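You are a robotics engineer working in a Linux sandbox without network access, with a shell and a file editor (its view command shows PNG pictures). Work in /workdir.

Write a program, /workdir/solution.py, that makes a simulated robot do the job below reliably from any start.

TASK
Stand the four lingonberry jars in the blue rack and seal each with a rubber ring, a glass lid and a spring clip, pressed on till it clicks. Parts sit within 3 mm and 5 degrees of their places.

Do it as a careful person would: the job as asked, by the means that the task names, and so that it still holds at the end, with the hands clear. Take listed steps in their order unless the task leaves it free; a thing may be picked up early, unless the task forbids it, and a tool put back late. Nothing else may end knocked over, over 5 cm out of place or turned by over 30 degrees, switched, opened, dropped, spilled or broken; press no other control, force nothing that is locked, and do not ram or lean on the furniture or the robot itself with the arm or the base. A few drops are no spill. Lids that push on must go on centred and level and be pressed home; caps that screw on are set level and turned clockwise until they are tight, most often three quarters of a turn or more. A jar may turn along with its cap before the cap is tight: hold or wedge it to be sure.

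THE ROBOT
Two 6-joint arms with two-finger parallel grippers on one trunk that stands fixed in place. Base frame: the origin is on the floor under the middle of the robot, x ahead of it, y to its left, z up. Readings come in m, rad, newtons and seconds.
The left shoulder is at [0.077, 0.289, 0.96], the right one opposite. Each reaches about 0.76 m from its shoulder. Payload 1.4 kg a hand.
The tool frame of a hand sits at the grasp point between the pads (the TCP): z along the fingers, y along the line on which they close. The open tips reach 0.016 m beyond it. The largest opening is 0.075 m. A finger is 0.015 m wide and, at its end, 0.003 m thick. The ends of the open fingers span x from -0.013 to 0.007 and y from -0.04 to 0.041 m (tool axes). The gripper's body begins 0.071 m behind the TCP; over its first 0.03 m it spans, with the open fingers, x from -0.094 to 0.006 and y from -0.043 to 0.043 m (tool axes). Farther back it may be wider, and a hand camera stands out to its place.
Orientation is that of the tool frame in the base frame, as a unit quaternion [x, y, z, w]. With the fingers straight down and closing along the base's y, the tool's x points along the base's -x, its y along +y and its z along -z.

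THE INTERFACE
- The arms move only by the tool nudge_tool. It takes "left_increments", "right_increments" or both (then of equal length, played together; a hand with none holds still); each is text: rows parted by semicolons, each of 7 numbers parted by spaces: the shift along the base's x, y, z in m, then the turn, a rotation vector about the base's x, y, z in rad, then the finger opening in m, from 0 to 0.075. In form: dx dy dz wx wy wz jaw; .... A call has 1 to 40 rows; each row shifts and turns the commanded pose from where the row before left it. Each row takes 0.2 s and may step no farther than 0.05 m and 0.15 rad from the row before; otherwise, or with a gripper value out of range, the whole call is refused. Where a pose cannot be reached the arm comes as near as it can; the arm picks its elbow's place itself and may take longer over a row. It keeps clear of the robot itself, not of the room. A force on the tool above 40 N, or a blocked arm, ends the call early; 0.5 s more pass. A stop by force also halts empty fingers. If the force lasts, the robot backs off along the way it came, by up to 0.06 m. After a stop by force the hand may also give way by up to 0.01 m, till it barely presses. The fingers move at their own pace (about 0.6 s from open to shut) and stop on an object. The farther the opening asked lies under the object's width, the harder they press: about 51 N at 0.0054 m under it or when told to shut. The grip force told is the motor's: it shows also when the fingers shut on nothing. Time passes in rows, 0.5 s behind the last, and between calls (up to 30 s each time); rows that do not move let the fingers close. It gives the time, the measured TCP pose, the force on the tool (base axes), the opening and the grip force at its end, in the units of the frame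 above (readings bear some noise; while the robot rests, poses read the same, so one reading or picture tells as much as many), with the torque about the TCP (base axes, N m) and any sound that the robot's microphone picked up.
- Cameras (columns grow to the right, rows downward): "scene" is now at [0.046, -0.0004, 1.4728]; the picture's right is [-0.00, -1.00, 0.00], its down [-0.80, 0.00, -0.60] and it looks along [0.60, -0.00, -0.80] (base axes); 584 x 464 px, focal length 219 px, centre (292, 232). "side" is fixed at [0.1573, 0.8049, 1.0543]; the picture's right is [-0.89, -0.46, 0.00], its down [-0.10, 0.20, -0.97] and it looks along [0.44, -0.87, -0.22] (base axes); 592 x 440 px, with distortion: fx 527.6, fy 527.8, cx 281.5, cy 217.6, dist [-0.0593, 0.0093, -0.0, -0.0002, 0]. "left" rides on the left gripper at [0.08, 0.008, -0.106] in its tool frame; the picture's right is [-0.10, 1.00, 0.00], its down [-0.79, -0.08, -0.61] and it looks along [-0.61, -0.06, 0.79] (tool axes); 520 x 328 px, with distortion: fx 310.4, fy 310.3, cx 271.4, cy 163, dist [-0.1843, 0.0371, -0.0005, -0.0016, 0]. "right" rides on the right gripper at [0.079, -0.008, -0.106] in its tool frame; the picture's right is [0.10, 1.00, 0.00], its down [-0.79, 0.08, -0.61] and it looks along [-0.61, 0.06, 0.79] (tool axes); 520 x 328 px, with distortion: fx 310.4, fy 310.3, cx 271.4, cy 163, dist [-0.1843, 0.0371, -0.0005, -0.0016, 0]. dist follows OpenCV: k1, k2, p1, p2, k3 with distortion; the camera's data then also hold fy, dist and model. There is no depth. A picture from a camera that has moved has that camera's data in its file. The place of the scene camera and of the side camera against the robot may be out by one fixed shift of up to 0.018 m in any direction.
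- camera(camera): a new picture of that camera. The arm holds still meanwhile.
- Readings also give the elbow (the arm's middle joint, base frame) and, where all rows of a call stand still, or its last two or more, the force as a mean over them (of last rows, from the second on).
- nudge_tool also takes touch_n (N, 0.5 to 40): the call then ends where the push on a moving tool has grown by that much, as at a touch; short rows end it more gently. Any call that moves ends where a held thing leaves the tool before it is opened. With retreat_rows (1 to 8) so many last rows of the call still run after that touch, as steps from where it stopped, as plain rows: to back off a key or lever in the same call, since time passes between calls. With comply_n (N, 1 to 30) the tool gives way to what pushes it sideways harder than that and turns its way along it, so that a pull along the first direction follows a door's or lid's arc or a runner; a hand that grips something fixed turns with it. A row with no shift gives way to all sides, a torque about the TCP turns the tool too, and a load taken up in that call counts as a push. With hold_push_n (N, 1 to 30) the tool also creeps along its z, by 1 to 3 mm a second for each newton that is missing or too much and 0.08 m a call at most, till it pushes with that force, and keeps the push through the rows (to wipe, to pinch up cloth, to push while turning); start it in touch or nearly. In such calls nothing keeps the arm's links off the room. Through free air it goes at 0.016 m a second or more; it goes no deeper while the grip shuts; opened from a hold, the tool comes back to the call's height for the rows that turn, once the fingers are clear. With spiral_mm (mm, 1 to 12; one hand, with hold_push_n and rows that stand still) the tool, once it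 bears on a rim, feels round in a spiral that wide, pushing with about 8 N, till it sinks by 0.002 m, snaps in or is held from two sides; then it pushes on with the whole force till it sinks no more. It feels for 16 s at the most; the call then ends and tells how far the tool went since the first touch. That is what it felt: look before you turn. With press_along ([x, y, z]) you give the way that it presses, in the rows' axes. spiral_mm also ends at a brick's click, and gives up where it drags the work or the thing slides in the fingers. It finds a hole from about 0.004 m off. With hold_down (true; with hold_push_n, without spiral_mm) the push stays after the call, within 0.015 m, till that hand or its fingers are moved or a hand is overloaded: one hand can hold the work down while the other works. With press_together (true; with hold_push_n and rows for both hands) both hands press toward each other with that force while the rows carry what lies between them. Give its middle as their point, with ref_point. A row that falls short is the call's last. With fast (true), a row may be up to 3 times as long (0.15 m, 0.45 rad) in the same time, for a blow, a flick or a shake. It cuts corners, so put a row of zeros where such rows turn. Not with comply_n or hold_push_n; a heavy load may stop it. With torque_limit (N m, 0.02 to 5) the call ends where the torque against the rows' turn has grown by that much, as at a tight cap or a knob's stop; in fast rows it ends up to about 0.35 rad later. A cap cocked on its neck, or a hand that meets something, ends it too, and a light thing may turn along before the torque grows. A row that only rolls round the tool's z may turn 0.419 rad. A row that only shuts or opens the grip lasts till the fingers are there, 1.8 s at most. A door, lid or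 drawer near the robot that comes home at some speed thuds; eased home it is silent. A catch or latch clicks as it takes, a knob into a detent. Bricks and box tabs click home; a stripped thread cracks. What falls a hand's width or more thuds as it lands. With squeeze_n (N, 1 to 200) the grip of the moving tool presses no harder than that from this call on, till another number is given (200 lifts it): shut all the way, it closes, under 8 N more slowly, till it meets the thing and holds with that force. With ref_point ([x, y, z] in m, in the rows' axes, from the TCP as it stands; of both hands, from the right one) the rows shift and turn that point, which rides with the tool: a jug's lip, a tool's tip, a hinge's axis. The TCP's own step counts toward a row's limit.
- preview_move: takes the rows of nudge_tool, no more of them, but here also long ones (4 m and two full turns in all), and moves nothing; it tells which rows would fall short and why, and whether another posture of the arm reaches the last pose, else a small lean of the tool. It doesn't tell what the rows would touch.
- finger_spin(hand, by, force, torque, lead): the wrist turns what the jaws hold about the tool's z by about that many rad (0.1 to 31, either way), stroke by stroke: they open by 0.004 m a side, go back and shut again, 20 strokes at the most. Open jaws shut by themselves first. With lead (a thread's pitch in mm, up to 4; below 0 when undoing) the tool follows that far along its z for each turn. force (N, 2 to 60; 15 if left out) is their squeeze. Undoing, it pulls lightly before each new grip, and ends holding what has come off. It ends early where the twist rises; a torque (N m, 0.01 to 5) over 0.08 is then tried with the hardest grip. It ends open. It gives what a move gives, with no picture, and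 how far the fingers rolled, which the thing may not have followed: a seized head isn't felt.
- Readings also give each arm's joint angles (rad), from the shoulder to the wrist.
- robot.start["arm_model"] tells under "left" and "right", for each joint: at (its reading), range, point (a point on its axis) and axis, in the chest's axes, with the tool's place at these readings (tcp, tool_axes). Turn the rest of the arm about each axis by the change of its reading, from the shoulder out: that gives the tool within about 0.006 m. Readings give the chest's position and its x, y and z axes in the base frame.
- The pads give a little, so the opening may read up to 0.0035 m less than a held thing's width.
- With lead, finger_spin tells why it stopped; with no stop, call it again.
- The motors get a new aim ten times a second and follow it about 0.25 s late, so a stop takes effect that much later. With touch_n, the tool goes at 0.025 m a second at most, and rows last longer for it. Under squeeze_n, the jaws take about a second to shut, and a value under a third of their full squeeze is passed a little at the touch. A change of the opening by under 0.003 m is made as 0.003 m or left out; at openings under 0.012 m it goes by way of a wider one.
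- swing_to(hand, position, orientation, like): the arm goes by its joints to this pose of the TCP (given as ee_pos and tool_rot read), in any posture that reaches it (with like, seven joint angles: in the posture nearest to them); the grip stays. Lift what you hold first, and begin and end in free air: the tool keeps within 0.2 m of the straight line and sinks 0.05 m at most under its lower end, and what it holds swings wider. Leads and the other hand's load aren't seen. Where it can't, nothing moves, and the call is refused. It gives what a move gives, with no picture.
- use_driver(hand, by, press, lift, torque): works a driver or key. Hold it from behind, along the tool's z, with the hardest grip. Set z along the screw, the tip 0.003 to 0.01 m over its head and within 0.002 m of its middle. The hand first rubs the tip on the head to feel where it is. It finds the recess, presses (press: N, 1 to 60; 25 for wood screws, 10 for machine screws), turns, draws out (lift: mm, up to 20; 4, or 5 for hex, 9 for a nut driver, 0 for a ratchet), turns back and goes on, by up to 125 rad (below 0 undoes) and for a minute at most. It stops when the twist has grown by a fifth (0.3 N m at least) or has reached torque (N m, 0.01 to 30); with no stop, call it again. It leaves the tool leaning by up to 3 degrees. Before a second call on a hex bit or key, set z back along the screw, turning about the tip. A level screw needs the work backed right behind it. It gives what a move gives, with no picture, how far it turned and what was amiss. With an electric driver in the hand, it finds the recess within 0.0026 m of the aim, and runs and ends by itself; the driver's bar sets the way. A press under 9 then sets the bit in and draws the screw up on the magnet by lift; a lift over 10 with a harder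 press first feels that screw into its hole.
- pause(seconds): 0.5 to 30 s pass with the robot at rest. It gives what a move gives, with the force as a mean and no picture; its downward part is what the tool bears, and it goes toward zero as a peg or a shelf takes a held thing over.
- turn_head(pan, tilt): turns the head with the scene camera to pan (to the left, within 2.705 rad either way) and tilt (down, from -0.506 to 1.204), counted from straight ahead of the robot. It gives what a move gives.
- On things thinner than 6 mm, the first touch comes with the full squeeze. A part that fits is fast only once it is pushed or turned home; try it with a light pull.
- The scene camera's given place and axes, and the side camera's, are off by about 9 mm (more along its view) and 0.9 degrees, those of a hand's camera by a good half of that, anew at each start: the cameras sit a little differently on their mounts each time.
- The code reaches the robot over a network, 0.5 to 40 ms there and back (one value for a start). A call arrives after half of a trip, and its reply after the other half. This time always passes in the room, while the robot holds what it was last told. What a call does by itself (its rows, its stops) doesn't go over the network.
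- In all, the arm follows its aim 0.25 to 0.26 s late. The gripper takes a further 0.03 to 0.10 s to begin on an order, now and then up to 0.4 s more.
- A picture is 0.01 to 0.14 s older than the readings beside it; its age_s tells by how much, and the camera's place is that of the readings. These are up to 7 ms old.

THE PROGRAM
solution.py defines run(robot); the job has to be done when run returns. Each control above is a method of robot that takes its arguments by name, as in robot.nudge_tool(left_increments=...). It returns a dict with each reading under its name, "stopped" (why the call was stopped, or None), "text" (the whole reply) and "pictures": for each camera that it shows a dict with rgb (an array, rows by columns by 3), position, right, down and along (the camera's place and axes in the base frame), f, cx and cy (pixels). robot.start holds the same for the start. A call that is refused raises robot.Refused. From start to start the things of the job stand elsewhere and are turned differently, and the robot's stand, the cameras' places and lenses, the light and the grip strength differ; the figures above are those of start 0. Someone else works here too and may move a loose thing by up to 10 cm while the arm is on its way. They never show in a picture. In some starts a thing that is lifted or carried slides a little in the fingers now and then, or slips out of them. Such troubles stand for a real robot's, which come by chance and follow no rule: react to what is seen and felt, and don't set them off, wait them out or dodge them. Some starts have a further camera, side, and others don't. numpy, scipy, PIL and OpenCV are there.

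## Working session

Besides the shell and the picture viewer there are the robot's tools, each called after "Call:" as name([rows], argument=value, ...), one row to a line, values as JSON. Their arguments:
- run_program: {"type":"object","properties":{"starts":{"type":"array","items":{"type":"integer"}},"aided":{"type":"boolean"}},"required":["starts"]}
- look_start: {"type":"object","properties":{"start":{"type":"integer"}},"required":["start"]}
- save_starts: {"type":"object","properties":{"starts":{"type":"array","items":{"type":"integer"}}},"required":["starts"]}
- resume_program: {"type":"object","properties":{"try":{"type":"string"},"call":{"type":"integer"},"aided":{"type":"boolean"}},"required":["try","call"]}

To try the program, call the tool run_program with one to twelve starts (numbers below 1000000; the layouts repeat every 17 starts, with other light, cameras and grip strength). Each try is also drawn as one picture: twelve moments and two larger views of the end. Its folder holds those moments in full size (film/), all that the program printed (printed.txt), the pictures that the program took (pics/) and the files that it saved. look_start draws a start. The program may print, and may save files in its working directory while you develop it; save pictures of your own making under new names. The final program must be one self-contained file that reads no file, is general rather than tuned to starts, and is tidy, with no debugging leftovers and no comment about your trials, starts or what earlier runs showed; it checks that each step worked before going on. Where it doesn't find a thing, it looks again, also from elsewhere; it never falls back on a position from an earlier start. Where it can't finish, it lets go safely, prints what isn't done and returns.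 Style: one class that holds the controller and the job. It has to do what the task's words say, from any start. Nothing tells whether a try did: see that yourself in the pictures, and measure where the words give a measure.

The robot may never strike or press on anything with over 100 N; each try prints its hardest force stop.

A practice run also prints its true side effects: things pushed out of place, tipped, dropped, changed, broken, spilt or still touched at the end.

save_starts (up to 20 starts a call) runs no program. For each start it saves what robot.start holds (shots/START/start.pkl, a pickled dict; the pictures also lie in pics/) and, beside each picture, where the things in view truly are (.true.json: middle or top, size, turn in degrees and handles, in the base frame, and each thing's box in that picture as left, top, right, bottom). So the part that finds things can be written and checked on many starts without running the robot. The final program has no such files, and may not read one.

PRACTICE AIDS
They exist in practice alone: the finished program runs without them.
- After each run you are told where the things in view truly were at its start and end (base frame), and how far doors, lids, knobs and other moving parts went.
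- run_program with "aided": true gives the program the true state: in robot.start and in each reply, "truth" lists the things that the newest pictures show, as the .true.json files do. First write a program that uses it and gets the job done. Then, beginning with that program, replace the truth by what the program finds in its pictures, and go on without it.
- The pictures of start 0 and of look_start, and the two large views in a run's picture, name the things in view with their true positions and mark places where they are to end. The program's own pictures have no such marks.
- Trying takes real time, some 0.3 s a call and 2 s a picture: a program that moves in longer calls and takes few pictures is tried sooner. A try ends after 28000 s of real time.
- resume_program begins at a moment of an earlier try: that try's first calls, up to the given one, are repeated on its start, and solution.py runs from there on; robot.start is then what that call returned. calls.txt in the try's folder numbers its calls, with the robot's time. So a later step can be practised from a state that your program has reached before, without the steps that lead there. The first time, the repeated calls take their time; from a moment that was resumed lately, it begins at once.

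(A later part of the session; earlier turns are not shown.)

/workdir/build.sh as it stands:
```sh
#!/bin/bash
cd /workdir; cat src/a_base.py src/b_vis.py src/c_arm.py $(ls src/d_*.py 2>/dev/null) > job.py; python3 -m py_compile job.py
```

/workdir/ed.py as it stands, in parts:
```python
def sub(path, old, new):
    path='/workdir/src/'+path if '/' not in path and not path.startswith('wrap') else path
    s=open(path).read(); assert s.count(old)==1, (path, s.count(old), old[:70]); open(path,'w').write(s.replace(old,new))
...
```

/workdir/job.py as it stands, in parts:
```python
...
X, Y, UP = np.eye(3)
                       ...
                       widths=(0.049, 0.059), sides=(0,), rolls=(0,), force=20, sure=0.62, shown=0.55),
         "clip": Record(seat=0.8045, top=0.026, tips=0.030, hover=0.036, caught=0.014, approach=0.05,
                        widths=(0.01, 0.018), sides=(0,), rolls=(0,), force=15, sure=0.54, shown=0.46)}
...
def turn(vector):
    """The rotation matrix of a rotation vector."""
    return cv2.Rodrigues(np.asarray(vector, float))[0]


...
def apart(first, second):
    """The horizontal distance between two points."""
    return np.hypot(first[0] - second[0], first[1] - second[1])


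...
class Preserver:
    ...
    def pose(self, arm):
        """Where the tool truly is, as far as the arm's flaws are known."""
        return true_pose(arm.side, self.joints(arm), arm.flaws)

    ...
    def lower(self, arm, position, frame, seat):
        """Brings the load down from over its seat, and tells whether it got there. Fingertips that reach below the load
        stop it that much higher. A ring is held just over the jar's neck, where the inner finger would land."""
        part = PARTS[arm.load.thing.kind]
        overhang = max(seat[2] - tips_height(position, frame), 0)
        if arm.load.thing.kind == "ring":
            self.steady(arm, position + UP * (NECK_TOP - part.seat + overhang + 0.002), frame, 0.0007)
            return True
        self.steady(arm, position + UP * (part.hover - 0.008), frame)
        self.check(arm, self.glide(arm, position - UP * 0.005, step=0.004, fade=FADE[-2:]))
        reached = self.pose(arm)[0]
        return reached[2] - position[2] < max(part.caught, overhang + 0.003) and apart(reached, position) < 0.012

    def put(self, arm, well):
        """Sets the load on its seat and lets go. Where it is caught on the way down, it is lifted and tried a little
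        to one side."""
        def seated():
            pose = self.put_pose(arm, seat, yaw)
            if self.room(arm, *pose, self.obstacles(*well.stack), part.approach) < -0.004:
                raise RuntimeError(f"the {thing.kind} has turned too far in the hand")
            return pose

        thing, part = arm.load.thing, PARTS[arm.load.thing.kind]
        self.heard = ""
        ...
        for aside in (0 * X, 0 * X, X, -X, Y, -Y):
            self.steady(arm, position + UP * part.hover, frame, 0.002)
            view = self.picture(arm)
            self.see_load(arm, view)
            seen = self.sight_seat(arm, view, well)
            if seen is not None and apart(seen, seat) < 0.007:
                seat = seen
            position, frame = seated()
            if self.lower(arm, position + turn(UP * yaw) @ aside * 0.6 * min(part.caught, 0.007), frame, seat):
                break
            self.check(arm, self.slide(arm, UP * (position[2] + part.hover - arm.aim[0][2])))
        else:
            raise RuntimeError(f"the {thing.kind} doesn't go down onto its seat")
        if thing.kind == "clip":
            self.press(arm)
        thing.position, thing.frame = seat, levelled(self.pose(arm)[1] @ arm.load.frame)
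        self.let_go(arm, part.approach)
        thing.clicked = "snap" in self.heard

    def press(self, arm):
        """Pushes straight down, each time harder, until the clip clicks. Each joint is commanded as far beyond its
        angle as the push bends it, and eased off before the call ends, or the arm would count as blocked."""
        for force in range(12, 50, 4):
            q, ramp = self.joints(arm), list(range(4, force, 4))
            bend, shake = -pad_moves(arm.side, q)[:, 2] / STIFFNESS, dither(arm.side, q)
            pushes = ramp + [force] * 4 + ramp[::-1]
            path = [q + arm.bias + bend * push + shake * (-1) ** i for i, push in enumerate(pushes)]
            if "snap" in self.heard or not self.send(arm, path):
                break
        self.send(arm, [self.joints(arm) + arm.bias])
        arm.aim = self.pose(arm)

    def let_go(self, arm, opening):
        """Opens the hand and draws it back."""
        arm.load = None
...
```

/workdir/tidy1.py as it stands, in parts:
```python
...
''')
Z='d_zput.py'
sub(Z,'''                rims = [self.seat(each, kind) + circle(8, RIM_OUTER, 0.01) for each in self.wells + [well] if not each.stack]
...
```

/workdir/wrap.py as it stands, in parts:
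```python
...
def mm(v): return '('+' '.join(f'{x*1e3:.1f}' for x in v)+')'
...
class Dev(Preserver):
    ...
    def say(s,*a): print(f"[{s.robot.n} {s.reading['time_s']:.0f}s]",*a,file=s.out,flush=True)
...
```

```bash
cd /workdir && cat wrap.py && cat harness.py && cat rs.sh brief.sh ed.py && cat src/d_take.py
```

```text
"""development wrapper: logs calls, views and truth"""
import pickle, time, os, traceback, numpy as np, job
from job import *
cv2.setNumThreads(1)
np.set_printoptions(precision=4,suppress=True,linewidth=190)
class Rec:
    def __init__(s,robot): s._r=robot; s.start=robot.start; s.Refused=robot.Refused; s.n=0; s.note(robot.start)
    def note(s,r):
        if r.get('truth'): s.now=r['truth']
    def __getattr__(s,name):
        if name=='now': return []
        f=getattr(s._r,name)
        def g(**k):
            r=f(**k); s.n+=1; s.note(r); return r
        return g
KIND={'lingonberry jar':'jar','rubber ring':'ring','glass lid':'lid','spring clip':'clip','preserving rack':'rack'}
STATE=('arms','rack','things','wells','pucks','rack_sightings')
def mm(v): return '('+' '.join(f'{x*1e3:.1f}' for x in v)+')'
def tl(f): return f'{angle_between(UP,f[:,2])/DEG:.1f}'
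def centre(t):
    c=np.array(t['centre'],float)
    if KIND.get(t['name'])=='clip': y=t['yaw']*DEG; c[:2]-=.0063*np.array([-np.sin(y),np.cos(y)])
    return c
class Dev(Preserver):
    def __init__(s,robot,ck=None):
        s.out=open('out.txt','w'); s.views=[]; s.tag=''; s.t0=time.time(); s.step=0
        if ck is None: super().__init__(Rec(robot))
        else:
            d=pickle.load(open(ck,'rb')); d['step']-=1; s.robot=Rec(robot); s.reading=robot.start; s.heard=''; s.stage=None; s.vacated=[]; s.unseen=np.zeros(SPOTS.shape[:2]); s.surveys=0; s.robot.n=d.pop('n'); s.step=d.pop('step'); s.__dict__.update(d); [setattr(w,'failures',getattr(w,'failures',0)) for w in s.wells]
    def say(s,*a): print(f"[{s.robot.n} {s.reading['time_s']:.0f}s]",*a,file=s.out,flush=True)
    def report(s,t): s.say('TROUBLE' if 'sealed' not in str(t) else 'ok',t)
    def ck(s): 
        os.makedirs('ck',exist_ok=True); d={k:v for k,v in vars(s).items() if k not in('out','views','tag','t0','robot','reading','heard','prepare')}; d['n']=s.robot.n; pickle.dump(d,open(f'ck/{s.robot.n}.pkl','wb'))
    def picture(s,arm):
        v=super().picture(arm); v.arm=arm.name; v.tag=s.tag; v.truth=s.robot.now; v.call=s.robot.n
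        w=changed(v,rgb=v.rgb.astype(np.uint8),mount=arm.mount,step=s.step,snap=pickle.dumps(dict(load=arm.load,rack=s.rack,wells=s.wells,things=s.things,well=getattr(s,'cur',None),arms=[changed(a,blank=None) for a in s.arms],pegs=s.pegs)))
        s.views.append(w); return v
    def send(s,arm,*a,**k):
        ok=super().send(arm,*a,**k)
        odd=[l for l in s.reading['text'].split('\n') if not l.startswith(('left_','right_','time','chest','head','left joints','right joints','truth','stops so far'))]
        if odd: s.say('  !',arm.name,[o[:110] for o in odd])
        return ok
    def true(s,kind,p):
        T=[t for t in s.robot.now if KIND.get(t['name'])==kind]
        return min(T,key=lambda t:np.linalg.norm(centre(t)-p)) if T else None
    def survey(s):
        t=s.tag; s.tag='search'; super().survey(); s.tag=t; s.say(' survey',{k:sum(t.kind==k for t in s.things) for k in PARTS})
    def fit_all(s,level,kind): s.tag='search'; super().fit_all(level,kind)
    def next_move(s,kind,wells):
        s.step+=1; s.ck(); t=time.process_time(); m=super().next_move(kind,wells); s.say(f'=== step {s.step} {kind} known {len(s.loose(kind))} plan {time.process_time()-t:.1f}s',m and f'{m.arm.name} {m.thing.position.round(3)} tilt {tl(m.thing.frame)} cost {m.cost:.1f} lean {m.lean/DEG:.0f} yaw {m.yaw/DEG:.0f} side {m.side}')
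        if m: s.cur=m.well
        s.tag='take'
        if s.step>s.limit: raise KeyboardInterrupt
        return m
    def sight_again(s,arm,view,thing,r):
        ok=super().sight_again(arm,view,thing,r); t=s.true(thing.kind,thing.position); s.say(' seen' if ok else ' NOT SEEN',thing.position.round(4),'tilt',tl(thing.frame),f'score {thing.score:.2f}',t and (t['centre'],t['tilt'])); return ok
    def aim_again(s,arm,t):
        s.tag='over'; r=super().aim_again(arm,t); s.say(' again',None if r is None else mm(r)); return r
    def reach_in(s,arm,p):
        try: super().reach_in(arm,p)
        finally: s.say(' in err',mm(s.pose(arm)[0]-p)); s.tag='held'
    def pinch_lightly(s,arm):
        super().pinch_lightly(arm); s.say(' pinch',arm.jaw,s.reading[arm.name+'_grasp_force'])
    def see_load(s,arm,view,*a):
        p=arm.load.position.copy(); f=super().see_load(arm,view,*a); l=arm.load
        s.say(' load',mm(l.position),'d',mm(f.position-p),f'pitch {np.arctan2(-f.frame[0,2],-f.frame[2,2])/DEG:.1f} roll {f.frame[1,2]/DEG:.1f} score {f.score:.2f}/{f.known:.2f} w {s.opening(arm):.4f}'); return f
    def sight_jar(s,arm,view,well):
        f=super().sight_jar(arm,view,well); s.say(' jar',f and (mm(f.position-s.seat(well,'jar')),round(float(f.score),2))); return f
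    def sight_rack(s,arm,view,*a):
        f=super().sight_rack(arm,view,*a); s.say(' rack',f and (mm(f.position-s.rack.position),round(float(f.fit),2),f.seen)); return f
    def put(s,arm,well): s.tag='put'; return super().put(arm,well)
    def let_go(s,arm,o):
        super().let_go(arm,o); s.tag='inspect'
    def press(s,arm):
        z=s.pose(arm)[0].copy(); n=s.robot.n; e=z-arm.aim[0]; super().press(arm); s.say(' press',s.heard,'steps',s.robot.n-n-1,'before',mm(e),'moved',mm(s.pose(arm)[0]-z))
    def centre(s,*a): s.say(' PINCH'); s.tag='pinch'; return super().centre(*a)
    def lower(s,arm,po,fr,seat):
        r=super().lower(arm,po,fr,seat); p,f=s.pose(arm); s.say(' lower',r,'load off seat',mm(p+f@arm.load.position-seat)); s.tag='put'; return r
    def set_down(s,arm,po,fr):
        t=arm.load.thing; n=s.robot.n; super().set_down(arm,po,fr); s.say(' SET DOWN',t.kind,t.position.round(3),'tilt',tl(t.frame),'lean',f'{angle_between(-UP,fr[:,2])/DEG:.0f}','calls',s.robot.n-n)
    def free_place(s,m):
        t=time.process_time(); r=super().free_place(m); s.say(' free place',r,len(s.vacated),f'{time.process_time()-t:.1f}s'); return r
    def find_seat(s,*a): r=super().find_seat(*a); s.tag='hover'; return r
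    def loosen(s,m): s.tag='take'; super().loosen(m); s.tag='take'
    def examine(s,arm,view,well,thing):
        r=super().examine(arm,view,well,thing); t=s.true(thing.kind,thing.position); j=s.true('jar',s.seat(well,'jar')+UP*.03)
        s.say(' EXAMINE',thing.kind,r,'tilt',tl(thing.frame),f'{thing.score:.2f}',mm(thing.position-s.seat(well,thing.kind)),'truth',t and (t['centre'][2],t['tilt'],j and mm((centre(t)-centre(j))[:2])))
        if s.cheat and t and thing.kind in('ring','lid') and t['tilt']>2:
            thing.frame=tilt_to(unit(UP+.18*unit(flat(centre(t)-centre(j))))); return 'crooked'
        return r
    def save(s):
        pickle.dump(dict(views=s.views,arms=s.arms,rack=s.rack,things=s.things,sightings=s.rack_sightings),open('views.pkl','wb')); s.say('real',round(time.time()-s.t0))
def develop(robot,ck=None,limit=40,cheat=False,cls=Dev):
    b=cls(robot,ck); b.limit=limit; b.cheat=cheat
    try:
        if ck: b.prepare=lambda:None
        b.attempt(b.work); b.finish()
    except KeyboardInterrupt: b.say('LIMIT')
    except Exception: b.say(traceback.format_exc())
    finally: b.say('stacks',[len(w.stack) for w in b.wells]); b.save()
import os; os.environ['OMP_NUM_THREADS']=os.environ['OPENBLAS_NUM_THREADS']='1'
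import sys; sys.path.insert(0,'/workdir')
from wrap import *
def run(robot): develop(robot,limit=34)
#!/bin/bash
# rs.sh run call limit [run call limit ...] : resume harness, checkpoint chosen by the start number
D="{"; while [ $# -gt 0 ]; do D="$D'${1##*start}':('/workdir/runs/$1/ck/$2.pkl',$3),"; shift 3; done; D="$D}"
sed "s#develop(robot,limit=34)#develop(robot,*$D[os.getcwd().split('start')[-1]])#" harness.py > solution.py
#!/bin/bash
for r in runs/$1_*; do echo "== $(basename $r) $(grep stacks $r/out.txt | sed 's/.*stacks//') snaps $(grep -c 'press.*snap' $r/out.txt) thuds $(grep -c thud $r/out.txt) pinch $(grep -c PINCH $r/out.txt) low $(grep -c 'lower False' $r/out.txt)"; grep -E "TROUBLE|thud|crash|Error|LIMIT|missing" $r/out.txt | head -${2:-6} | cut -c1-140; done
def sub(path, old, new):
    path='/workdir/src/'+path if '/' not in path and not path.startswith('wrap') else path
    s=open(path).read(); assert s.count(old)==1, (path, s.count(old), old[:70]); open(path,'w').write(s.replace(old,new))
def fn(path, name, new):
    """replace a whole function or method"""
    import re
    path='/workdir/src/'+path; s=open(path).read()
    m=re.search(r'^( *)def '+name+r'\(.*?(?=^\1(?:def |# -|class )|^(?=\S)(?!def '+name+r'\()(?=def |# |[A-Z_]+.* = |class )|\Z)',s,re.S|re.M); assert m,name
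    tail=s[m.start():m.end()]; gap=tail[len(tail.rstrip('\n')):]
    open(path,'w').write(s[:m.start()]+(new.strip('\n')+gap if new else '')+s[m.end():])

    # ------------------------------------------------------------ taking a part

    def plan_again(self, move):
        """Plans the grasp for where the part is now known to be, and gives its pose."""
        arm, thing = move.arm, move.thing
        if is_lying(thing):
            cost, pose = self.lying_grasp(arm, thing)
        else:
            takes, puts = self.take_options(arm, thing), self.put_options(arm, thing.kind, move.well)
            best = self.best_move(arm, thing, move.well, takes, puts)
            move.yaw, move.lean, move.side = best.yaw, best.lean, best.side
            cost, pose = best.cost, self.take_pose(thing, move.yaw, move.lean, move.side)
        if cost > AWKWARD and is_on_peg(thing) and not is_stuck(thing):
            thing.missed = True
            return self.plan_again(move)
        if cost > AWKWARD:
            raise RuntimeError(f"there is no good way to take the {thing.kind}")
        return pose

    def look_over(self, arm, thing, pose):
        """Looks at a loose part from just over a grasp or, failing that, from above."""
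        arm.jaw = OPEN
        if is_lying(thing) or not self.sight_again(arm, self.look_near(arm, *pose, points_of(thing)), thing, 0.02):
            if not self.look_for(arm, thing):
                raise RuntimeError(f"the {thing.kind} is not where it was")

    def close_look(self, move):
        """Looks at the part until the picture and the planned grasp agree. Gives the grasp's pose."""
        thing, pose = move.thing, self.plan_again(move)
        for _ in range(3):
            self.look_over(move.arm, thing, pose)
            earlier, pose = pose, self.plan_again(move)
            if is_stuck(thing) or (np.linalg.norm(pose[0] - earlier[0]) < 0.02
                                   and np.linalg.norm(turn_between(earlier[1], pose[1])) < 22 * DEG):
                break
        return pose

    def reach_over(self, arm, position, frame, opening, depth):
        """Brings the hand to a pose but for this much along the fingers."""
        arm.jaw = opening
        over = self.raised(arm, (position - frame[:, 2] * depth, frame), 0)[0]
        if np.linalg.norm(turn_between(arm.aim[1], frame)) > 5 * DEG or apart(arm.aim[0], over) > 0.03:
            self.check(arm, self.travel(arm, *self.raised(arm, (over - frame[:, 2] * 0.015, frame), 0)))
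        self.steady(arm, over, frame, 0.002)

    def reach_in(self, arm, position):
        """Brings the fingers round something, first sideways and then along their own length."""
        start, along = arm.aim[0], arm.aim[1][:, 2]
        over = position + along * ((start - position) @ along)
        if np.linalg.norm(over - start) > 0.002:
            self.glide(arm, over, fade=FADE[-2:])
        self.check(arm, self.glide(arm, position, fade=FADE[2:]))
        if np.linalg.norm(self.pose(arm)[0] - position) > 0.0145:
            raise RuntimeError("something is in the fingers' way")

    def aim_again(self, arm, thing):
        """Looks at a part from just over the grasp. Gives how far it lies from where it was thought to be, or None."""
        view = self.picture(arm)
        _, position, frame = slide_over(view, OUTLINE[thing.kind], [(thing.position, thing.frame)], 0.012)[0]
        found = fit_part([view], thing.kind, position, frame, [0.005, 0.005, 0.0005, 0.01, 0.01, 0.05])
        if found.score < PARTS[thing.kind].shown or not has_colour(view, found):
            return None
        shift = flat(top_of(found) - top_of(thing))
        thing.position = thing.position + shift
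        return shift

    def pinch_lightly(self, arm):
        """Closes the fingers on a ring till they press with a few newtons."""
        opening = RING_PINCH
        for _ in range(4):
            self.grip(arm, opening + 0.0035)
            self.grip(arm, opening)
            force = self.reading[arm.name + "_grasp_force"]
            if 0.7 < force < 6.5:
                break
            if force < 30:
                opening += 0.0002 * np.sign(force - 3)

    def loosen(self, move):
        """Lifts a ring off its seat and leaves it hanging aslant on the peg, so that a finger gets inside it.
        The ring is rigid round the peg and soft above it, and only a light pinch gets it from one to the other."""
        def pinch():
            along = low if tilt_of(ring.frame) < HANG - 10 * DEG else unit(flat(ring.frame[:, 2]))
            return self.pinch_pose([arm], peg_of(ring), -0.012, along, self.obstacles(ring))[1:]

        arm, ring, low = move.arm, move.thing, -move.side * across(move.yaw)
        position, frame = pinch()
        self.look_over(arm, ring, (position + UP * 0.012, frame))
        if not is_stuck(ring):
            return
        position, frame = pinch()
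        low = frame[:, 1] * np.sign(frame[:, 1] @ (low - 3 * flat(ring.frame[:, 2])))
        self.reach_over(arm, position, frame, OPEN, 0.024)
        self.reach_in(arm, position)
        self.pinch_lightly(arm)
        self.slide(arm, UP * 0.012, 0.0021)
        self.slide(arm, UP * (position[2] + 0.021 - arm.aim[0][2]), 0.003)
        self.slide(arm, low * HANG_SHIFT, 0.0031)
        self.grip(arm, OPEN)
        self.slide(arm, UP * 0.015)
        (ring.position, ring.frame), ring.missed = hanging(peg_of(ring), low), False

    def take(self, move):
        """Picks a part up. A jar that lies on its side is only stood up."""
        arm, thing, part = move.arm, move.thing, PARTS[move.thing.kind]
        self.make_way(arm)
        for _ in range(4):
            if is_stuck(thing):
                self.loosen(move)
            position, frame = self.close_look(move)
            if not is_stuck(thing):
                break
        thing.tried.append(move.yaw)
        if is_stuck(thing):
            raise RuntimeError("the ring doesn't come off its seat")
        self.reach_over(arm, position, frame, part.approach, part.hover + 0.01)
        shift = self.aim_again(arm, thing)
        if shift is None and len(thing.tried) % 2:
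            raise RuntimeError(f"the {thing.kind} is not where it was")
        thing.missed = True
        self.reach_in(arm, position if shift is None else position + shift)
        position, frame = self.pose(arm)
        offset = (thing.position - position) @ frame
        self.grip(arm, 0, 5 if is_lying(thing) else part.force)
        arm.load = Record(thing=thing, position=offset * (1, abs(move.side), 1), frame=frame.T @ thing.frame,
                          grasp=(position, frame))
        self.check(arm)
        if thing.kind == "clip":
            self.grip(arm, 0)
        if is_lying(thing):
            self.rise(arm, 0.08, 0.007)
            return self.stand_up(arm)
        self.rise(arm, 0.05, 0.02)
        self.see_load(arm, self.picture(arm), 0, 42 if thing.kind == "jar" else 10)
        thing.missed = False
        if thing.kind == "jar" and is_level(thing.frame):
            self.vacated.append(thing.position)

    def see_load(self, arm, view, margin=0.05, swing=10):
        """Finds how the load lies in the hand. It stays between the pads, but may have slid there, and swung by so
        many degrees. A new pose has to fit the picture better than the known one by a margin."""
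        def rating(found):
            aside = 0 if kind == "ring" else max(abs(top_of(found)[1]) - 0.002, 0)
            beyond = max(found.position[2] + found.frame[2, 2] * BODY[kind][:, 2].max() - FINGER[5, 2], 0)
            return found.score - min(10 * np.linalg.norm(top_of(found) - top_of(known)), 0.1) - 20 * (aside + beyond)

        load, kind = arm.load, arm.load.thing.kind
        self.check(arm)
        tool, tool_frame = view.tool
        rolls, outline = np.array(PARTS[kind].rolls) * DEG, held_jar_outline if kind == "jar" else OUTLINE[kind]
        spread = [0.004, 0.003 if rolls.any() else 0.001, 0.004, max(rolls.max() / 3, 0.02), 0.1, 0.05]
        pitches = np.linspace(-swing, swing, 2 * (swing // 7) + 1) * DEG
        turns = [turn(Y * pitch) @ turn(X * roll) for pitch, roll in product(pitches, rolls)]
        pivot = top_of(changed(load, kind=kind)) if kind == "jar" else PAD
        poses = [(tool + tool_frame @ (pivot + each @ (load.position - pivot)) - UP * drop,
                  tool_frame @ each @ load.frame) for each, drop in product(turns, (-0.006, 0, 0.005, 0.01))]
        in_hand = changed(view, origin=arm.mount[0], axes=arm.mount[1])
        options = [fit_part([in_hand], kind, (position - tool) @ tool_frame, tool_frame.T @ frame, spread, outline)
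                   for _, position, frame in slide_over(view, outline, poses, 0.008)[:2 + 2 * len(rolls)]]
        options.append(fit_part([in_hand], kind, load.position, load.frame, spread, outline))
        known = fit_part([in_hand], kind, load.position, load.frame, [1e-5] * 6, outline)
        found = max(options, key=rating)
        if found.score > max(0.6 * PARTS[kind].sure, known.score + margin * (3 if kind == "ring" else 1)):
            load.position, load.frame = found.position, found.frame
        return changed(found, known=known.score)

    def stand_up(self, arm):
        """A jar that is held lightly by its flange swings until friction stops it, some way off upright. Turning the
        hand on beyond that sets how it hangs in the hand; then a firm grip keeps it so. It is stood on the table, which
        forgives more tilt than a well does, to be taken from there like the others."""
        jar = arm.load.thing
        for turns in range(4):
            self.see_load(arm, self.picture(arm), 0, 112)
            held_at = np.arctan2(-arm.load.frame[0, 2], -arm.load.frame[2, 2])
            if turns == 3 or (-15 * DEG < held_at < 40 * DEG and self.free_place(arm)[0] < 8):
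                break
            position, frame = self.pose(arm)
            lag = abs(np.arcsin(frame @ arm.load.frame[:, 2] @ unit(np.cross(frame[:, 1], UP))))
            wound = np.clip(20 * DEG - lag * np.sign(held_at - 20 * DEG), -35 * DEG, 50 * DEG)
            position = flat(shoulder(arm.side)) + 0.4 * unit(flat(position - shoulder(arm.side))) + UP * 0.91
            poses = [(position, hand_frame(bearing(arm.side, position), lean))
                     for lean in np.linspace(wound, 15 * DEG, 10)]
            self.check(arm, self.travel(arm, *max(poses, key=lambda pose: min(self.slack(arm, *pose), 0))))
        self.grip(arm, 0, PARTS["jar"].force)
        self.see_load(arm, self.picture(arm), 0, 42)
        cost, place, yaw = self.free_place(arm)
        if cost > AWKWARD:
            raise RuntimeError("there is no place to stand the jar on")
        self.set_down(arm, *self.put_pose(arm, place, yaw))
        jar.tried = []
```

```bash
cd /workdir && cat src/c_arm.py
```

```text
# ---------------------------------------------------------------- the controller and the job

class Preserver:
    def __init__(self, robot):
        self.robot = robot
        self.reading = robot.start
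        self.heard = ""
        self.stage = None
        self.rack = None
        self.rack_sightings = []
        self.things = []
        self.pegs = []
        self.vacated = []
        self.unseen = np.zeros(SPOTS.shape[:2])
        self.surveys = 0
        self.wells = [Record(place=place, stack=[], failures=0) for place in well_places()]
        self.arms = [self.make_arm("left", 1), self.make_arm("right", -1)]

    def make_arm(self, name, side):
        arm = Record(name=name, side=side, flaws=np.zeros(15), bias=np.zeros(6), jaw=OPEN, load=None, parked=False,
                     anchored=False)
        position, frame = arm.command = arm.aim = self.measured(arm)
        view = arm.blank = make_view(self.robot.start["pictures"][name])
        arm.mount = (view.origin - position) @ frame, frame.T @ view.axes
        return arm

    # ------------------------------------------------------------ moving

    def measured(self, arm):
        return np.array(self.reading[arm.name + "_ee_pos"]), from_quaternion(self.reading[arm.name + "_tool_rot"])

    def joints(self, arm):
        return inverse(arm.side, *self.measured(arm))[0]

    def pose(self, arm):
        """Where the tool truly is, as far as the arm's flaws are known."""
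        return true_pose(arm.side, self.joints(arm), arm.flaws)

    def opening(self, arm):
        return self.reading[arm.name + "_gripper_width"]

    def motor_angles(self, arm, position, frame):
        q = inverse(arm.side, position - arm.flaws[12:], frame)[0]
        return q - joint_errors(arm.side, q, arm.flaws)

    def slack(self, arm, position, frame):
        """How far, in about rad, a pose lies within the arm's reach; below zero it lies outside."""
        q, stretch = inverse(arm.side, position - arm.flaws[12:], frame)
        q = q - joint_errors(arm.side, q, arm.flaws)
        return min(np.min(q - JOINT_LOW) - 0.04, np.min(JOINT_HIGH - q) - 0.04, 7 * (stretch - 0.007))

    def anchor(self, arm):
        """Rows count from the commanded pose, which no reading tells and which shifts where the arm falls short of it.
        So it is set anew, to where the arm stands, after each stop and each long move."""
        position, orientation = self.reading[arm.name + "_ee_pos"], self.reading[arm.name + "_tool_rot"]
        like = self.reading[arm.name + "_joint angles"]
        with suppress(self.robot.Refused):
            self.reading = self.robot.swing_to(hand=arm.name, position=position, orientation=orientation, like=like)
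            arm.command, arm.anchored = (np.array(position), from_quaternion(orientation)), not self.reading["stopped"]

    def send(self, arm, targets, jaws=None, **options):
        """Plays one row for each set of motor angles. Tells whether all of them ran."""
        if not arm.anchored:
            self.anchor(arm)
        rows, arm.parked = [], False
        position, frame = arm.command
        for q, jaw in zip(targets, jaws or [arm.jaw] * len(targets)):
            new_position, new_frame = forward(arm.side, q)
            step = np.r_[new_position - position, turn_between(frame, new_frame)]
            parts = int(max(np.linalg.norm(step[:3]) / 0.049, np.linalg.norm(step[3:]) / 0.148)) + 1
            rows += [" ".join(f"{value:.6f}" for value in (*step / parts, jaw))] * parts
            position, frame, arm.jaw = new_position, new_frame, jaw
        for first in range(0, len(rows), 40):
            options[arm.name + "_increments"] = ";".join(rows[first:first + 40])
            self.reading = self.robot.nudge_tool(**options)
            self.heard += "".join(line for line in self.reading["text"].splitlines() if line.startswith("heard"))
            if self.reading["stopped"] or "out of reach" in self.reading["text"]:
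                arm.command, arm.aim, arm.anchored = self.measured(arm), self.pose(arm), False
                return False
        arm.command = position, frame
        return True

    def grip(self, arm, jaw, force=200):
        return self.send(arm, [inverse(arm.side, *arm.command)[0]], [jaw], squeeze_n=force)

    def line(self, arm, position, frame, step):
        """Motor angles along the straight line from the present aim to a new one."""
        start, start_frame = arm.aim
        rotation = turn_between(start_frame, frame)
        count = int(max(np.linalg.norm(position - start) / step, np.linalg.norm(rotation) / 0.08)) + 1
        arm.aim = position, frame
        return [self.motor_angles(arm, start + (position - start) * share, turn(rotation * share) @ start_frame)
                for share in np.arange(1, count + 1) / count]

    def glide(self, arm, position, frame=None, step=0.005, fade=FADE):
        """A precise straight move. A small dither keeps the joints from sticking, and fades out at the end."""
        path = self.line(arm, position, arm.aim[1] if frame is None else frame, step)
        shake, sizes = dither(arm.side, path[-1]), (1.15,) * len(path) + fade + (0,)
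        path += path[-1:] * (len(sizes) - len(path))
        return self.send(arm, [q + arm.bias + shake * size * (-1) ** i for i, (q, size) in enumerate(zip(path, sizes))])

    def pushed(self, arm, path):
        """The path from the present reading, with each moving joint led by its dead band."""
        lead = np.abs(dither(arm.side, path[0])) * np.clip((path[-1] - path[0]) / 0.002, -1, 1)
        return [q + arm.bias + 0.8 * lead for q in path[1:]]

    def slide(self, arm, shift, step=0.015):
        """A smooth straight move without dither."""
        start = self.motor_angles(arm, *arm.aim)
        return self.send(arm, self.pushed(arm, [start] + self.line(arm, arm.aim[0] + shift, arm.aim[1], step)))

    def sweep(self, arm, poses):
        """Motor angles through these poses, even in the joints and short enough for one row each."""
        corners = [self.motor_angles(arm, *pose) for pose in poses]
        path = []
        for first, second in zip(corners, corners[1:]):
            (start, start_frame), (end, end_frame) = forward(arm.side, first), forward(arm.side, second)
            turned = max(np.linalg.norm(turn_between(start_frame, end_frame)), np.abs(second - first).max())
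            count = int(max(np.linalg.norm(end - start) / 0.035, turned / 0.13)) + 1
            path += [first + (second - first) * i / count for i in range(1, count + 1)]
        return path

    def raised(self, arm, pose, height):
        """The pose lifted to at least this height, and drawn toward the arm's own circle as far as needed."""
        position, frame = pose
        position = flat(position) + UP * max(position[2], height)
        outward = unit(flat(position - shoulder(arm.side)))
        inward = outward * np.sign(apart(position, shoulder(arm.side)) - 0.3)
        for back in np.arange(0, 0.15, 0.01):
            if self.slack(arm, position - inward * back, frame) > 0:
                return position - inward * back, frame
        return pose

    def travel(self, arm, position, frame):
        """A quick move through free air, as low as the things on the table allow."""
        start, goal = arm.aim, (position, frame)
        obstacles = self.obstacles()
        wanted = min([0.025] + [self.room(arm, *pose, obstacles) - 0.002 for pose in (start, goal)])
        options = []
        for height in np.arange(min(start[0][2], position[2]), 1.01, 0.015).tolist() + [1.01]:
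            corners = [start, self.raised(arm, start, height), self.raised(arm, goal, height), goal]
            path = self.sweep(arm, corners)
            poses = [true_pose(arm.side, q, arm.flaws) for q in path]
            room = min(self.room(arm, *pose, obstacles)
                       - min(0.025, wanted + 0.5 * min(apart(pose[0], start[0]), apart(pose[0], position)))
                       for pose in poses)
            options.append((room, path))
            if room >= 0:
                break
        arm.aim = goal
        path = max(options, key=lambda option: option[0])[1]
        done = self.send(arm, [q + arm.bias for q in path])
        arm.anchored = False
        return done

    def park(self, arm):
        position = np.array([0.27, 0.46 * arm.side, 0.99])
        arm.parked = arm.parked or self.travel(arm, position, hand_frame(bearing(arm.side, position), 0))

    def make_way(self, arm):
        """Parks the other arm."""
        self.park(self.arms[arm.side > 0])

    def holds(self, arm):
        if arm.load is None:
            return False
        narrowest, widest = PARTS[arm.load.thing.kind].widths
        return narrowest < self.opening(arm) < widest

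    def check(self, arm, done=True):
        """Gives up the present move if the load is gone or the arm was stopped."""
        if arm.load and not self.holds(arm):
            raise RuntimeError(f"the {arm.load.thing.kind} is not in the hand")
        if not done:
            raise RuntimeError(f"the arm was stopped: {self.reading['stopped'] or 'out of reach'}")

    def steady(self, arm, position, frame, tolerance=0.001):
        """Glides to a pose in free air until the readings agree with it. What is left between them is made up for in
        later moves."""
        for _ in range(3):
            self.check(arm, self.glide(arm, position, frame, 0.008))
            lag = self.motor_angles(arm, position, frame) - self.joints(arm)
            arm.bias = np.clip(arm.bias + 0.8 * lag, -0.03, 0.03)
            error = np.linalg.norm((self.pose(arm)[0] - position) * (1, 1, 0.6))
            if error < tolerance:
                return
        if error > 0.008:
            arm.bias, arm.anchored = np.zeros(6), False
            raise RuntimeError("the arm doesn't get to where it is sent")

    def rise(self, arm, height, step):
        """Lifts the hand straight up, drawing it in where the arm would not reach."""
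        self.check(arm, self.slide(arm, UP * 0.02, min(step, 0.012)))
        position = self.raised(arm, arm.aim, arm.aim[0][2] + height - 0.02)[0]
        self.check(arm, self.slide(arm, position - arm.aim[0], step))

    # ------------------------------------------------------------ room for the hand

    def obstacles(self, *without):
        """Upright cylinders (x, y, radius, top) for the hand to keep clear of, save these things and their pegs."""
        found = [(*shoulder(arm.side)[:2], 0.065, 1.05) for arm in self.arms]
        if self.rack and all(apart(thing.position, self.rack.position) > PLATE_RADIUS for thing in without):
            found.append((*self.rack.position[:2], PLATE_RADIUS, PLATE + 0.034))
        found += [(*peg[:2], 0.024, ON_PUCK + 0.005) for peg in self.pegs
                  if not any(is_on_peg(thing) and apart(thing.position, peg) < 0.03 for thing in without)]
        without += tuple(arm.load.thing for arm in self.arms if arm.load)
        for thing in self.things:
            if not any(thing is other for other in without):
                points = points_of(thing)
                middle = points.mean(0)
                found.append((*middle[:2], np.linalg.norm((points - middle)[:, :2], axis=1).max(), points[:, 2].max()))
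        return np.array(found)

    def room(self, arm, position, frame, obstacles, opening=None):
        """The least gap to the obstacles, the boards and the robot's base plate: of the hand as it is, with its load,
        or of the bare hand at a given opening."""
        points = [HAND] + finger_points(arm.jaw if opening is None else opening)
        if arm.load and opening is None:
            points.append(arm.load.position + BODY[arm.load.thing.kind] @ arm.load.frame.T)
        points = position + np.vstack(points) @ frame.T
        beside = np.linalg.norm(points[:, None, :2] - obstacles[:, :2], axis=2) - obstacles[:, 2]
        gaps = np.maximum(beside, points[:, 2:] - obstacles[:, 3])
        return min(gaps.min(), np.maximum(points[:, 0] - BASE_FRONT, points[:, 2] - BASE_TOP).min(),
                   points[:len(HAND), 2].min() - BOARD)

    # ------------------------------------------------------------ looking

    def picture(self, arm):
        """A picture of the hand's camera, placed in the room by the arm's true pose."""
        view = make_view(self.robot.camera(camera=arm.name)["pictures"][arm.name])
        view.joints, view.opening = self.joints(arm), self.opening(arm)
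        return self.placed(arm, view)

    def placed(self, arm, view):
        position, frame = view.tool = true_pose(arm.side, view.joints, arm.flaws)
        view.origin, view.axes = position + frame @ arm.mount[0], frame @ arm.mount[1]
        view.hidden = np.zeros_like(view.hidden)
        for points in finger_points(view.opening) + [PALM]:
            paint(view.hidden, view, position + points @ frame.T)
        view.hidden = cv2.dilate(view.hidden, np.ones((9, 9), np.uint8))
        return view

    def masked(self, arm, view, things=()):
        """The picture without the robot's base plate, the hand's load and these things."""
        rows, columns = view.hidden.shape
        grid = np.dstack(np.meshgrid(np.arange(4, columns, 8), np.arange(4, rows, 8)))
        plate = on_level(view, grid, min(BASE_TOP - 0.03, view.origin[2]))[..., 0] < BASE_FRONT
        hidden = cv2.resize(plate.astype(np.uint8), (columns, rows), interpolation=cv2.INTER_NEAREST)
        for thing in things:
            paint(hidden, view, points_of(thing))
        for piece in PIECES[arm.load.thing.kind] if arm.load else ():
            paint(hidden, view, view.tool[0] + (arm.load.position + piece @ arm.load.frame.T) @ view.tool[1].T)
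        return changed(view, hidden=view.hidden | cv2.dilate(hidden, np.ones((5, 5), np.uint8)))

    def toward(self, arm, view, place):
        """The picture without the load and the things that stand between the camera and a place."""
        return self.masked(arm, view, [thing for thing in self.things if apart(thing.position, place) > 0.045
                                       and apart(thing.position, view.origin) < apart(place, view.origin)
                                       and not (arm.load and thing is arm.load.thing)])

    def look_near(self, arm, position, frame, points):
        """Takes a picture of some points from near a pose and turned like it, so that the arm's errors are the same."""
        obstacles, options = self.obstacles(), []
        for shift in product((0, 0.04), (0, -0.04, 0.04, -0.075, 0.075), (-0.065, -0.1, -0.135), (0, 0.035)):
            look = self.raised(arm, (position + frame @ shift[:3] + UP * shift[3], frame), 0)
            if self.slack(arm, *look) > 0:
                view = self.placed(arm, changed(arm.blank, joints=self.motor_angles(arm, *look), opening=arm.jaw))
                view = self.toward(arm, view, points.mean(0))
                shown = in_sight(view, project(view, points)).mean()
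                options.append((8 * np.linalg.norm(look[0] - position) - 2.5 * shown
                                - 100 * min(self.room(arm, *look, obstacles), 0.022), look))
        if not options:
            raise RuntimeError("there is no place to look from")
        look = min(options, key=lambda option: option[0])[1]
        self.check(arm, self.travel(arm, *look))
        self.steady(arm, *look, np.inf)
        return self.picture(arm)

    def vantage(self, arm, target, distance, yaw, lean):
        """The pose from which the target shows above the fingertips in the hand's picture."""
        frame = hand_frame(bearing(arm.side, target) + yaw, lean)
        origin, axes = arm.mount
        return target - frame @ (origin + distance * unit(axes[:, 2] - 0.22 * axes[:, 1])), frame

    def look_at(self, arm, target, distance, yaw=0.0, lean=0.0, lowest=0.86):
        """Takes a picture of a place, from as near to the wished yaw and lean as the arm can get."""
        self.make_way(arm)
        options = []
        obstacles = self.obstacles()
        for more_yaw in np.arange(-90, 91, 15) * DEG:
            for more_lean in np.arange(-30, 41, 5) * DEG:
                for farther in (0, 0.03, 0.06, 0.1):
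                    position, frame = self.vantage(arm, target, distance + farther, yaw + more_yaw, lean + more_lean)
                    cost = abs(more_yaw) + 2 * abs(more_lean) + 8 * farther
                    if position[2] >= lowest and self.slack(arm, position, frame) > 0:
                        options.append((cost, position, frame))
        for _, position, frame in sorted(options, key=lambda option: option[0]):
            eye = position + frame @ arm.mount[0]
            edge = eye[0] + (target[0] - 0.05 - eye[0]) * max(eye[2] - BASE_TOP, 0) / (eye[2] - target[2])
            if edge > BASE_FRONT and self.room(arm, position, frame, obstacles) > 0.03:
                self.travel(arm, position, frame)
                self.grip(arm, arm.jaw)
                return self.picture(arm)
        return None

    # ------------------------------------------------------------ calibration

    def find_fingers(self, arm, views):
        """Finds how the camera truly sits on the hand, from where the open fingers show."""
        view = changed(views[0], rgb=np.max([view.rgb for view in views], 0), origin=arm.mount[0], axes=arm.mount[1],
                       hidden=np.zeros_like(views[0].hidden))
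        found = align([view], finger_outline(OPEN), np.zeros(3), np.eye(3), [0.008] * 6,
                      (40, 30, 20, 14, 8, 5, 3, 2, 2))
        if found.fit > 0.6:
            arm.mount = (view.origin - found.position) @ found.frame, found.frame.T @ view.axes
        return found.fit > 0.6

    def calibrate(self):
        """Fits both arms' flaws, and the rack's place, to all sightings of the rack."""
        def rack_pose(x):
            return np.array([x[30], x[31], PLATE]), turn(UP * x[32])

        def residual(x):
            rack, rack_frame = rack_pose(x)
            errors = []
            for arm, q, offset, relative in self.rack_sightings:
                position, frame = true_pose(arm.side, q, x[:15] if arm.side > 0 else x[15:30])
                camera = frame @ arm.mount[1]
                seen = turn(UP * round(turn_between(camera @ relative, rack_frame)[2] / (np.pi / 2)) * np.pi / 2)
                seen = seen @ camera @ relative
                errors += [(position + frame @ arm.mount[0] + camera @ offset - rack) / MM,
                           np.cross(rack_frame.T, seen.T).sum(0) / 2 / 0.004]
            return np.concatenate(errors)

        spread = np.r_[np.tile([0.03] * 6 + [0.05] * 6 + [0.005] * 3, 2), 1, 1, 1]
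        x = np.r_[self.arms[0].flaws, self.arms[1].flaws, self.rack.position[:2], yaw_of(self.rack.frame)]
        for scale in (30, 5, 1, 1):
            x = solve(residual, x, spread, scale, 1)
        self.rack.position, self.rack.frame = rack_pose(x)
        for arm, flaws in zip(self.arms, (x[:15], x[15:30])):
            aim = self.motor_angles(arm, *arm.aim)
            arm.flaws = flaws
            arm.aim = true_pose(arm.side, aim, flaws)

    def learn_arm(self, arm):
        """Looks at the rack from several postures to learn how far the arm truly lies from its readings."""
        fingers_found, views, count = False, [], 0
        postures = [(0, 0, 0.33), (45, -10, 0.3), (-45, 10, 0.3), (0, 25, 0.33), (0, -15, 0.3), (20, 10, 0.36),
                    (-20, 0, 0.36), (30, -15, 0.4), (-30, 15, 0.4), (60, 10, 0.33), (-60, -10, 0.33)]
        for yaw, lean, distance in postures:
            view = self.look_at(arm, self.rack.position, distance, yaw * DEG, lean * DEG, 0.88 if count else 0.92)
            if view is None:
                continue
            views.append(view)
            if len(views) <= 3 or not fingers_found:
                fingers_found = self.find_fingers(arm, views)
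            found = find_rack(self.placed(arm, view), self.rack.position)
            if found:
                if not self.rack_sightings:
                    self.rack.frame = turn(UP * yaw_of(found.frame))
                self.rack_sightings.append((arm, view.joints, (found.position - view.origin) @ view.axes,
                                            view.axes.T @ found.frame))
                self.calibrate()
                count += 1
            if count >= 4 and fingers_found:
                return
        if count < 2 or not fingers_found:
            raise RuntimeError(f"the {arm.name} hand's camera doesn't show the rack and the fingers well enough")

    def spot_rack(self):
        """Finds the rack's rough place with the head's camera."""
        for pan, tilt in ((0, 1.05), (0.3, 1.2), (-0.3, 1.2), (0, 0.85)):
            self.reading = self.robot.turn_head(pan=pan, tilt=tilt)
            middle = blue_disc(make_view(self.robot.camera(camera="scene")["pictures"]["scene"]), X * 0.4, 0.45)
            if middle is not None:
                self.rack = Record(position=middle, frame=np.eye(3))
                return
        raise RuntimeError("the rack can't be seen")
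```

```bash
cd /workdir && cp old/final_v1.py solution.py && grep -n "^\[66[0-9] \|^\[6[7-9][0-9] \|^\[7[0-4][0-9] " runs/075_start5001/out.txt | cut -c1-170 | head -60; ls runs/075_start5001/ck; grep -h " press" runs/07[45]_*/out.txt | sed 's/.*steps \([0-9]*\).*/\1/' | sort -n | uniq -c
```

```text
213:[663 1058s]  EXAMINE clip seated tilt 0.4 0.71 (-5.7 -2.4 -1.2) truth (0.826, 0, '(-4.9 99.2)')
214:[663 1058s] === step 16 clip known 2 plan 1.0s left [0.363 0.243 0.745] tilt 1.8 cost 0.1 lean 15 yaw -11 side 0
215:[669 1070s]  seen [0.3651 0.239  0.7497] tilt 0.0 score 0.69 ([0.388, 0.23, 0.772], 0)
216:[671 1073s]  again (0.1 -0.6 0.0)
217:[672 1077s]  in err (-1.8 1.4 -0.3)
218:[677 1083s]  load (11.2 0.5 46.7) d (1.0 0.5 0.3) pitch 15.1 roll -0.6 score 0.71/0.42 w 0.0143
219:[681 1090s]  load (11.2 0.5 46.7) d (0.0 -0.3 0.5) pitch 15.7 roll -0.4 score 0.71/0.67 w 0.0143
220:[681 1090s]  jar ('(-1.8 -10.0 -1.0)', 0.75)
221:[686 1097s]  load (11.2 0.5 46.7) d (-0.1 -0.4 0.4) pitch 15.4 roll -0.3 score 0.67/0.64 w 0.0143
222:[686 1097s]  jar ('(-3.1 -12.1 -1.2)', 0.64)
223:[688 1103s]  lower True load off seat (8.9 -5.4 13.4)
224:[695 1125s]   ! left ['stopped in row 13 (left hand): the arm was blocked; the commanded pose is now the measured one']
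225:[697 1126s]  press  steps 8 before (6.9 -4.3 18.3) moved (2.7 -5.5 -6.0)
226:[703 1133s]  EXAMINE clip missing tilt 0.0 0.69 (-3.1 -12.1 -1.2) truth (0.83, 29, '(9.1 -6.7)')
227:[711 1145s]  EXAMINE clip missing tilt 0.0 0.69 (-1.1 -7.1 -1.2) truth (0.83, 29, '(9.1 -6.7)')
228:[715 1148s]  survey {'jar': 4, 'ring': 4, 'lid': 4, 'clip': 3}
229:[721 1161s]  survey {'jar': 4, 'ring': 4, 'lid': 4, 'clip': 3}
230:[727 1173s]  survey {'jar': 4, 'ring': 4, 'lid': 4, 'clip': 3}
231:[727 1173s] === step 17 clip known 1 plan 0.6s left [0.296 0.344 0.727] tilt 3.9 cost 0.1 lean 5 yaw 26 side 0
232:[731 1183s]  seen [0.2949 0.3423 0.7496] tilt 0.2 score 0.71 ([0.308, 0.335, 0.772], 0)
233:[735 1188s]  seen [0.2953 0.3412 0.7496] tilt 0.1 score 0.67 ([0.308, 0.335, 0.772], 0)
234:[737 1192s]  again (0.1 -0.2 0.0)
235:[738 1195s]  in err (-0.5 0.7 0.7)
236:[743 1202s]  load (5.6 0.3 48.0) d (-0.2 0.3 0.9) pitch 4.5 roll -0.6 score 0.74/0.66 w 0.0143
237:[747 1208s]  load (5.6 0.3 48.0) d (0.2 -0.0 0.1) pitch 5.1 roll -0.4 score 0.70/0.70 w 0.0143
238:[747 1208s]  jar ('(0.8 -1.9 0.5)', 0.85)
1003.pkl
1079.pkl
131.pkl
159.pkl
188.pkl
220.pkl
291.pkl
348.pkl
393.pkl
456.pkl
483.pkl
513.pkl
558.pkl
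591.pkl
630.pkl
663.pkl
69.pkl
727.pkl
767.pkl
847.pkl
927.pkl
99.pkl
      3 1
     14 2
     22 3
     30 4
     22 5
      4 6
      1 8
```

```bash
cd /workdir && python3 - <<'EOF'
from ed import *
sub('a_base.py','hover=0.036, caught=0.014,','hover=0.036, caught=0.0105,')
sub('d_zput.py','apart(reached, position) < 0.012','apart(reached, position) < 0.008')
sub('d_zput.py','''        """Sets the load on its seat and lets go. Where it is caught on the way down, it is lifted and tried a little
        to one side."""''','''        """Sets the load on its seat and lets go. Where it is caught on the way down, or a clip doesn't click, it is
        lifted and tried a little to one side."""''')
sub('d_zput.py','''            if self.lower(arm, position + turn(UP * yaw) @ aside * 0.6 * min(part.caught, 0.007), frame, seat):
                break
''','''            down = self.lower(arm, position + turn(UP * yaw) @ aside * 0.6 * min(part.caught, 0.007), frame, seat)
            if down and (thing.kind != "clip" or self.press(arm)):
                break
''')
sub('d_zput.py','''        if thing.kind == "clip":
            self.press(arm)
        thing.position''','''        thing.position''')
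sub('d_zput.py','''        """Pushes straight down, each time harder, until the clip clicks. Each joint is commanded as far beyond its
        angle as the push bends it, and eased off before the call ends, or the arm would count as blocked."""''',
'''        """Pushes straight down, each time harder, and tells whether the clip has clicked. Each joint is commanded as
        far beyond its angle as the push bends it, and eased off within the call, or the arm would count as blocked."""''')
sub('d_zput.py','''        arm.aim = self.pose(arm)

    def let_go''','''        arm.aim = self.pose(arm)
        return "snap" in self.heard

    def let_go''')
sub('wrap.py',"super().press(arm); s.say(' press',s.heard,'steps',s.robot.n-n-1,'before',mm(e),'moved',mm(s.pose(arm)[0]-z))","r=super().press(arm); s.say(' press',s.heard,'steps',s.robot.n-n-1,'before',mm(e),'moved',mm(s.pose(arm)[0]-z)); return r")
EOF
./build.sh; awk 'length>120' job.py | wc -l; diff old/final_v1.py job.py; ./rs.sh 075_start5001 663 17; cat solution.py
```

```text
0
58c58
<          "clip": Record(seat=0.8045, top=0.026, tips=0.030, hover=0.036, caught=0.014, approach=0.05,
---
>          "clip": Record(seat=0.8045, top=0.026, tips=0.030, hover=0.036, caught=0.0105, approach=0.05,
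1795c1795
<         return reached[2] - position[2] < max(part.caught, overhang + 0.003) and apart(reached, position) < 0.012
---
>         return reached[2] - position[2] < max(part.caught, overhang + 0.003) and apart(reached, position) < 0.008
1798,1799c1798,1799
<         """Sets the load on its seat and lets go. Where it is caught on the way down, it is lifted and tried a little
<         to one side."""
---
>         """Sets the load on its seat and lets go. Where it is caught on the way down, or a clip doesn't click, it is
>         lifted and tried a little to one side."""
1819c1819,1820
<             if self.lower(arm, position + turn(UP * yaw) @ aside * 0.6 * min(part.caught, 0.007), frame, seat):
---
>             down = self.lower(arm, position + turn(UP * yaw) @ aside * 0.6 * min(part.caught, 0.007), frame, seat)
>             if down and (thing.kind != "clip" or self.press(arm)):
1824,1825d1824
<         if thing.kind == "clip":
<             self.press(arm)
1831,1832c1830,1831
<         """Pushes straight down, each time harder, until the clip clicks. Each joint is commanded as far beyond its
<         angle as the push bends it, and eased off before the call ends, or the arm would count as blocked."""
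---
>         """Pushes straight down, each time harder, and tells whether the clip has clicked. Each joint is commanded as
>         far beyond its angle as the push bends it, and eased off within the call, or the arm would count as blocked."""
1841a1841
>         return "snap" in self.heard
import os; os.environ['OMP_NUM_THREADS']=os.environ['OPENBLAS_NUM_THREADS']='1'
import sys; sys.path.insert(0,'/workdir')
from wrap import *
def run(robot): develop(robot,*{'5001':('/workdir/runs/075_start5001/ck/663.pkl',17),}[os.getcwd().split('start')[-1]])
```

Call:
resume_program(try="075_start5001", call=663, aided=true)

```text
start 5001: the program ran to its end; ended at 1195 s after 78 calls; force stops 0; side effects: none; picture: runs/076_start5001/film.png
truly, at the start (base frame, m): preserving rack middle [0.401, 0.039, 0.759], turned -87.0 degrees; lingonberry jar middle [0.522, 0.457, 0.776], turned -79.0 degrees; rubber ring middle [0.465, 0.237, 0.767], turned -84.0 degrees; glass lid middle [0.497, 0.327, 0.756], turned 147.0 degrees; lingonberry jar middle [0.451, -0.343, 0.786], turned -88.0 degrees; rubber ring middle [0.444, -0.143, 0.767], turned -88.0 degrees; glass lid middle [0.564, -0.249, 0.746], turned 128.0 degrees; lingonberry jar middle [0.29, 0.437, 0.786], turned 92.0 degrees; rubber ring middle [0.296, 0.22, 0.767], turned -84.0 degrees; glass lid middle [0.382, 0.455, 0.756], turned -149.0 degrees; lingonberry jar middle [0.256, -0.455, 0.768], turned -6.0 degrees; rubber ring middle [0.274, -0.149, 0.767], turned -88.0 degrees; glass lid middle [0.357, -0.362, 0.756], turned 104.0 degrees; spring clip middle [0.387, 0.229, 0.772], turned -84.0 degrees; spring clip middle [0.367, -0.197, 0.772], turned 7.0 degrees; spring clip middle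 [0.307, 0.334, 0.772], turned 87.0 degrees
truly, at the end (base frame, m): preserving rack middle [0.401, 0.039, 0.759], turned -87.0 degrees; lingonberry jar middle [0.454, -0.007, 0.784], turned -123.0 degrees; rubber ring middle [0.449, 0.092, 0.813], turned -100.0 degrees; glass lid middle [0.45, 0.092, 0.821], turned 114.0 degrees; lingonberry jar middle [0.354, -0.013, 0.784], turned -38.0 degrees; rubber ring middle [0.354, -0.013, 0.813], turned -75.0 degrees; glass lid middle [0.454, -0.006, 0.821], turned 158.0 degrees; lingonberry jar middle [0.449, 0.092, 0.784], turned -2.0 degrees; rubber ring middle [0.35, 0.085, 0.813], turned -79.0 degrees; glass lid middle [0.349, 0.086, 0.821], turned 146.0 degrees; lingonberry jar middle [0.349, 0.086, 0.784], turned 63.0 degrees; rubber ring middle [0.454, -0.007, 0.813], turned -46.0 degrees; glass lid middle [0.354, -0.013, 0.821], turned 158.0 degrees; spring clip middle [0.46, -0.009, 0.826], turned -109.0 degrees; spring clip middle [0.345, 0.091, 0.826], turned 41.0 degrees; spring clip middle [0.447, 0.098, 0.826], turned 20.0 degrees
```

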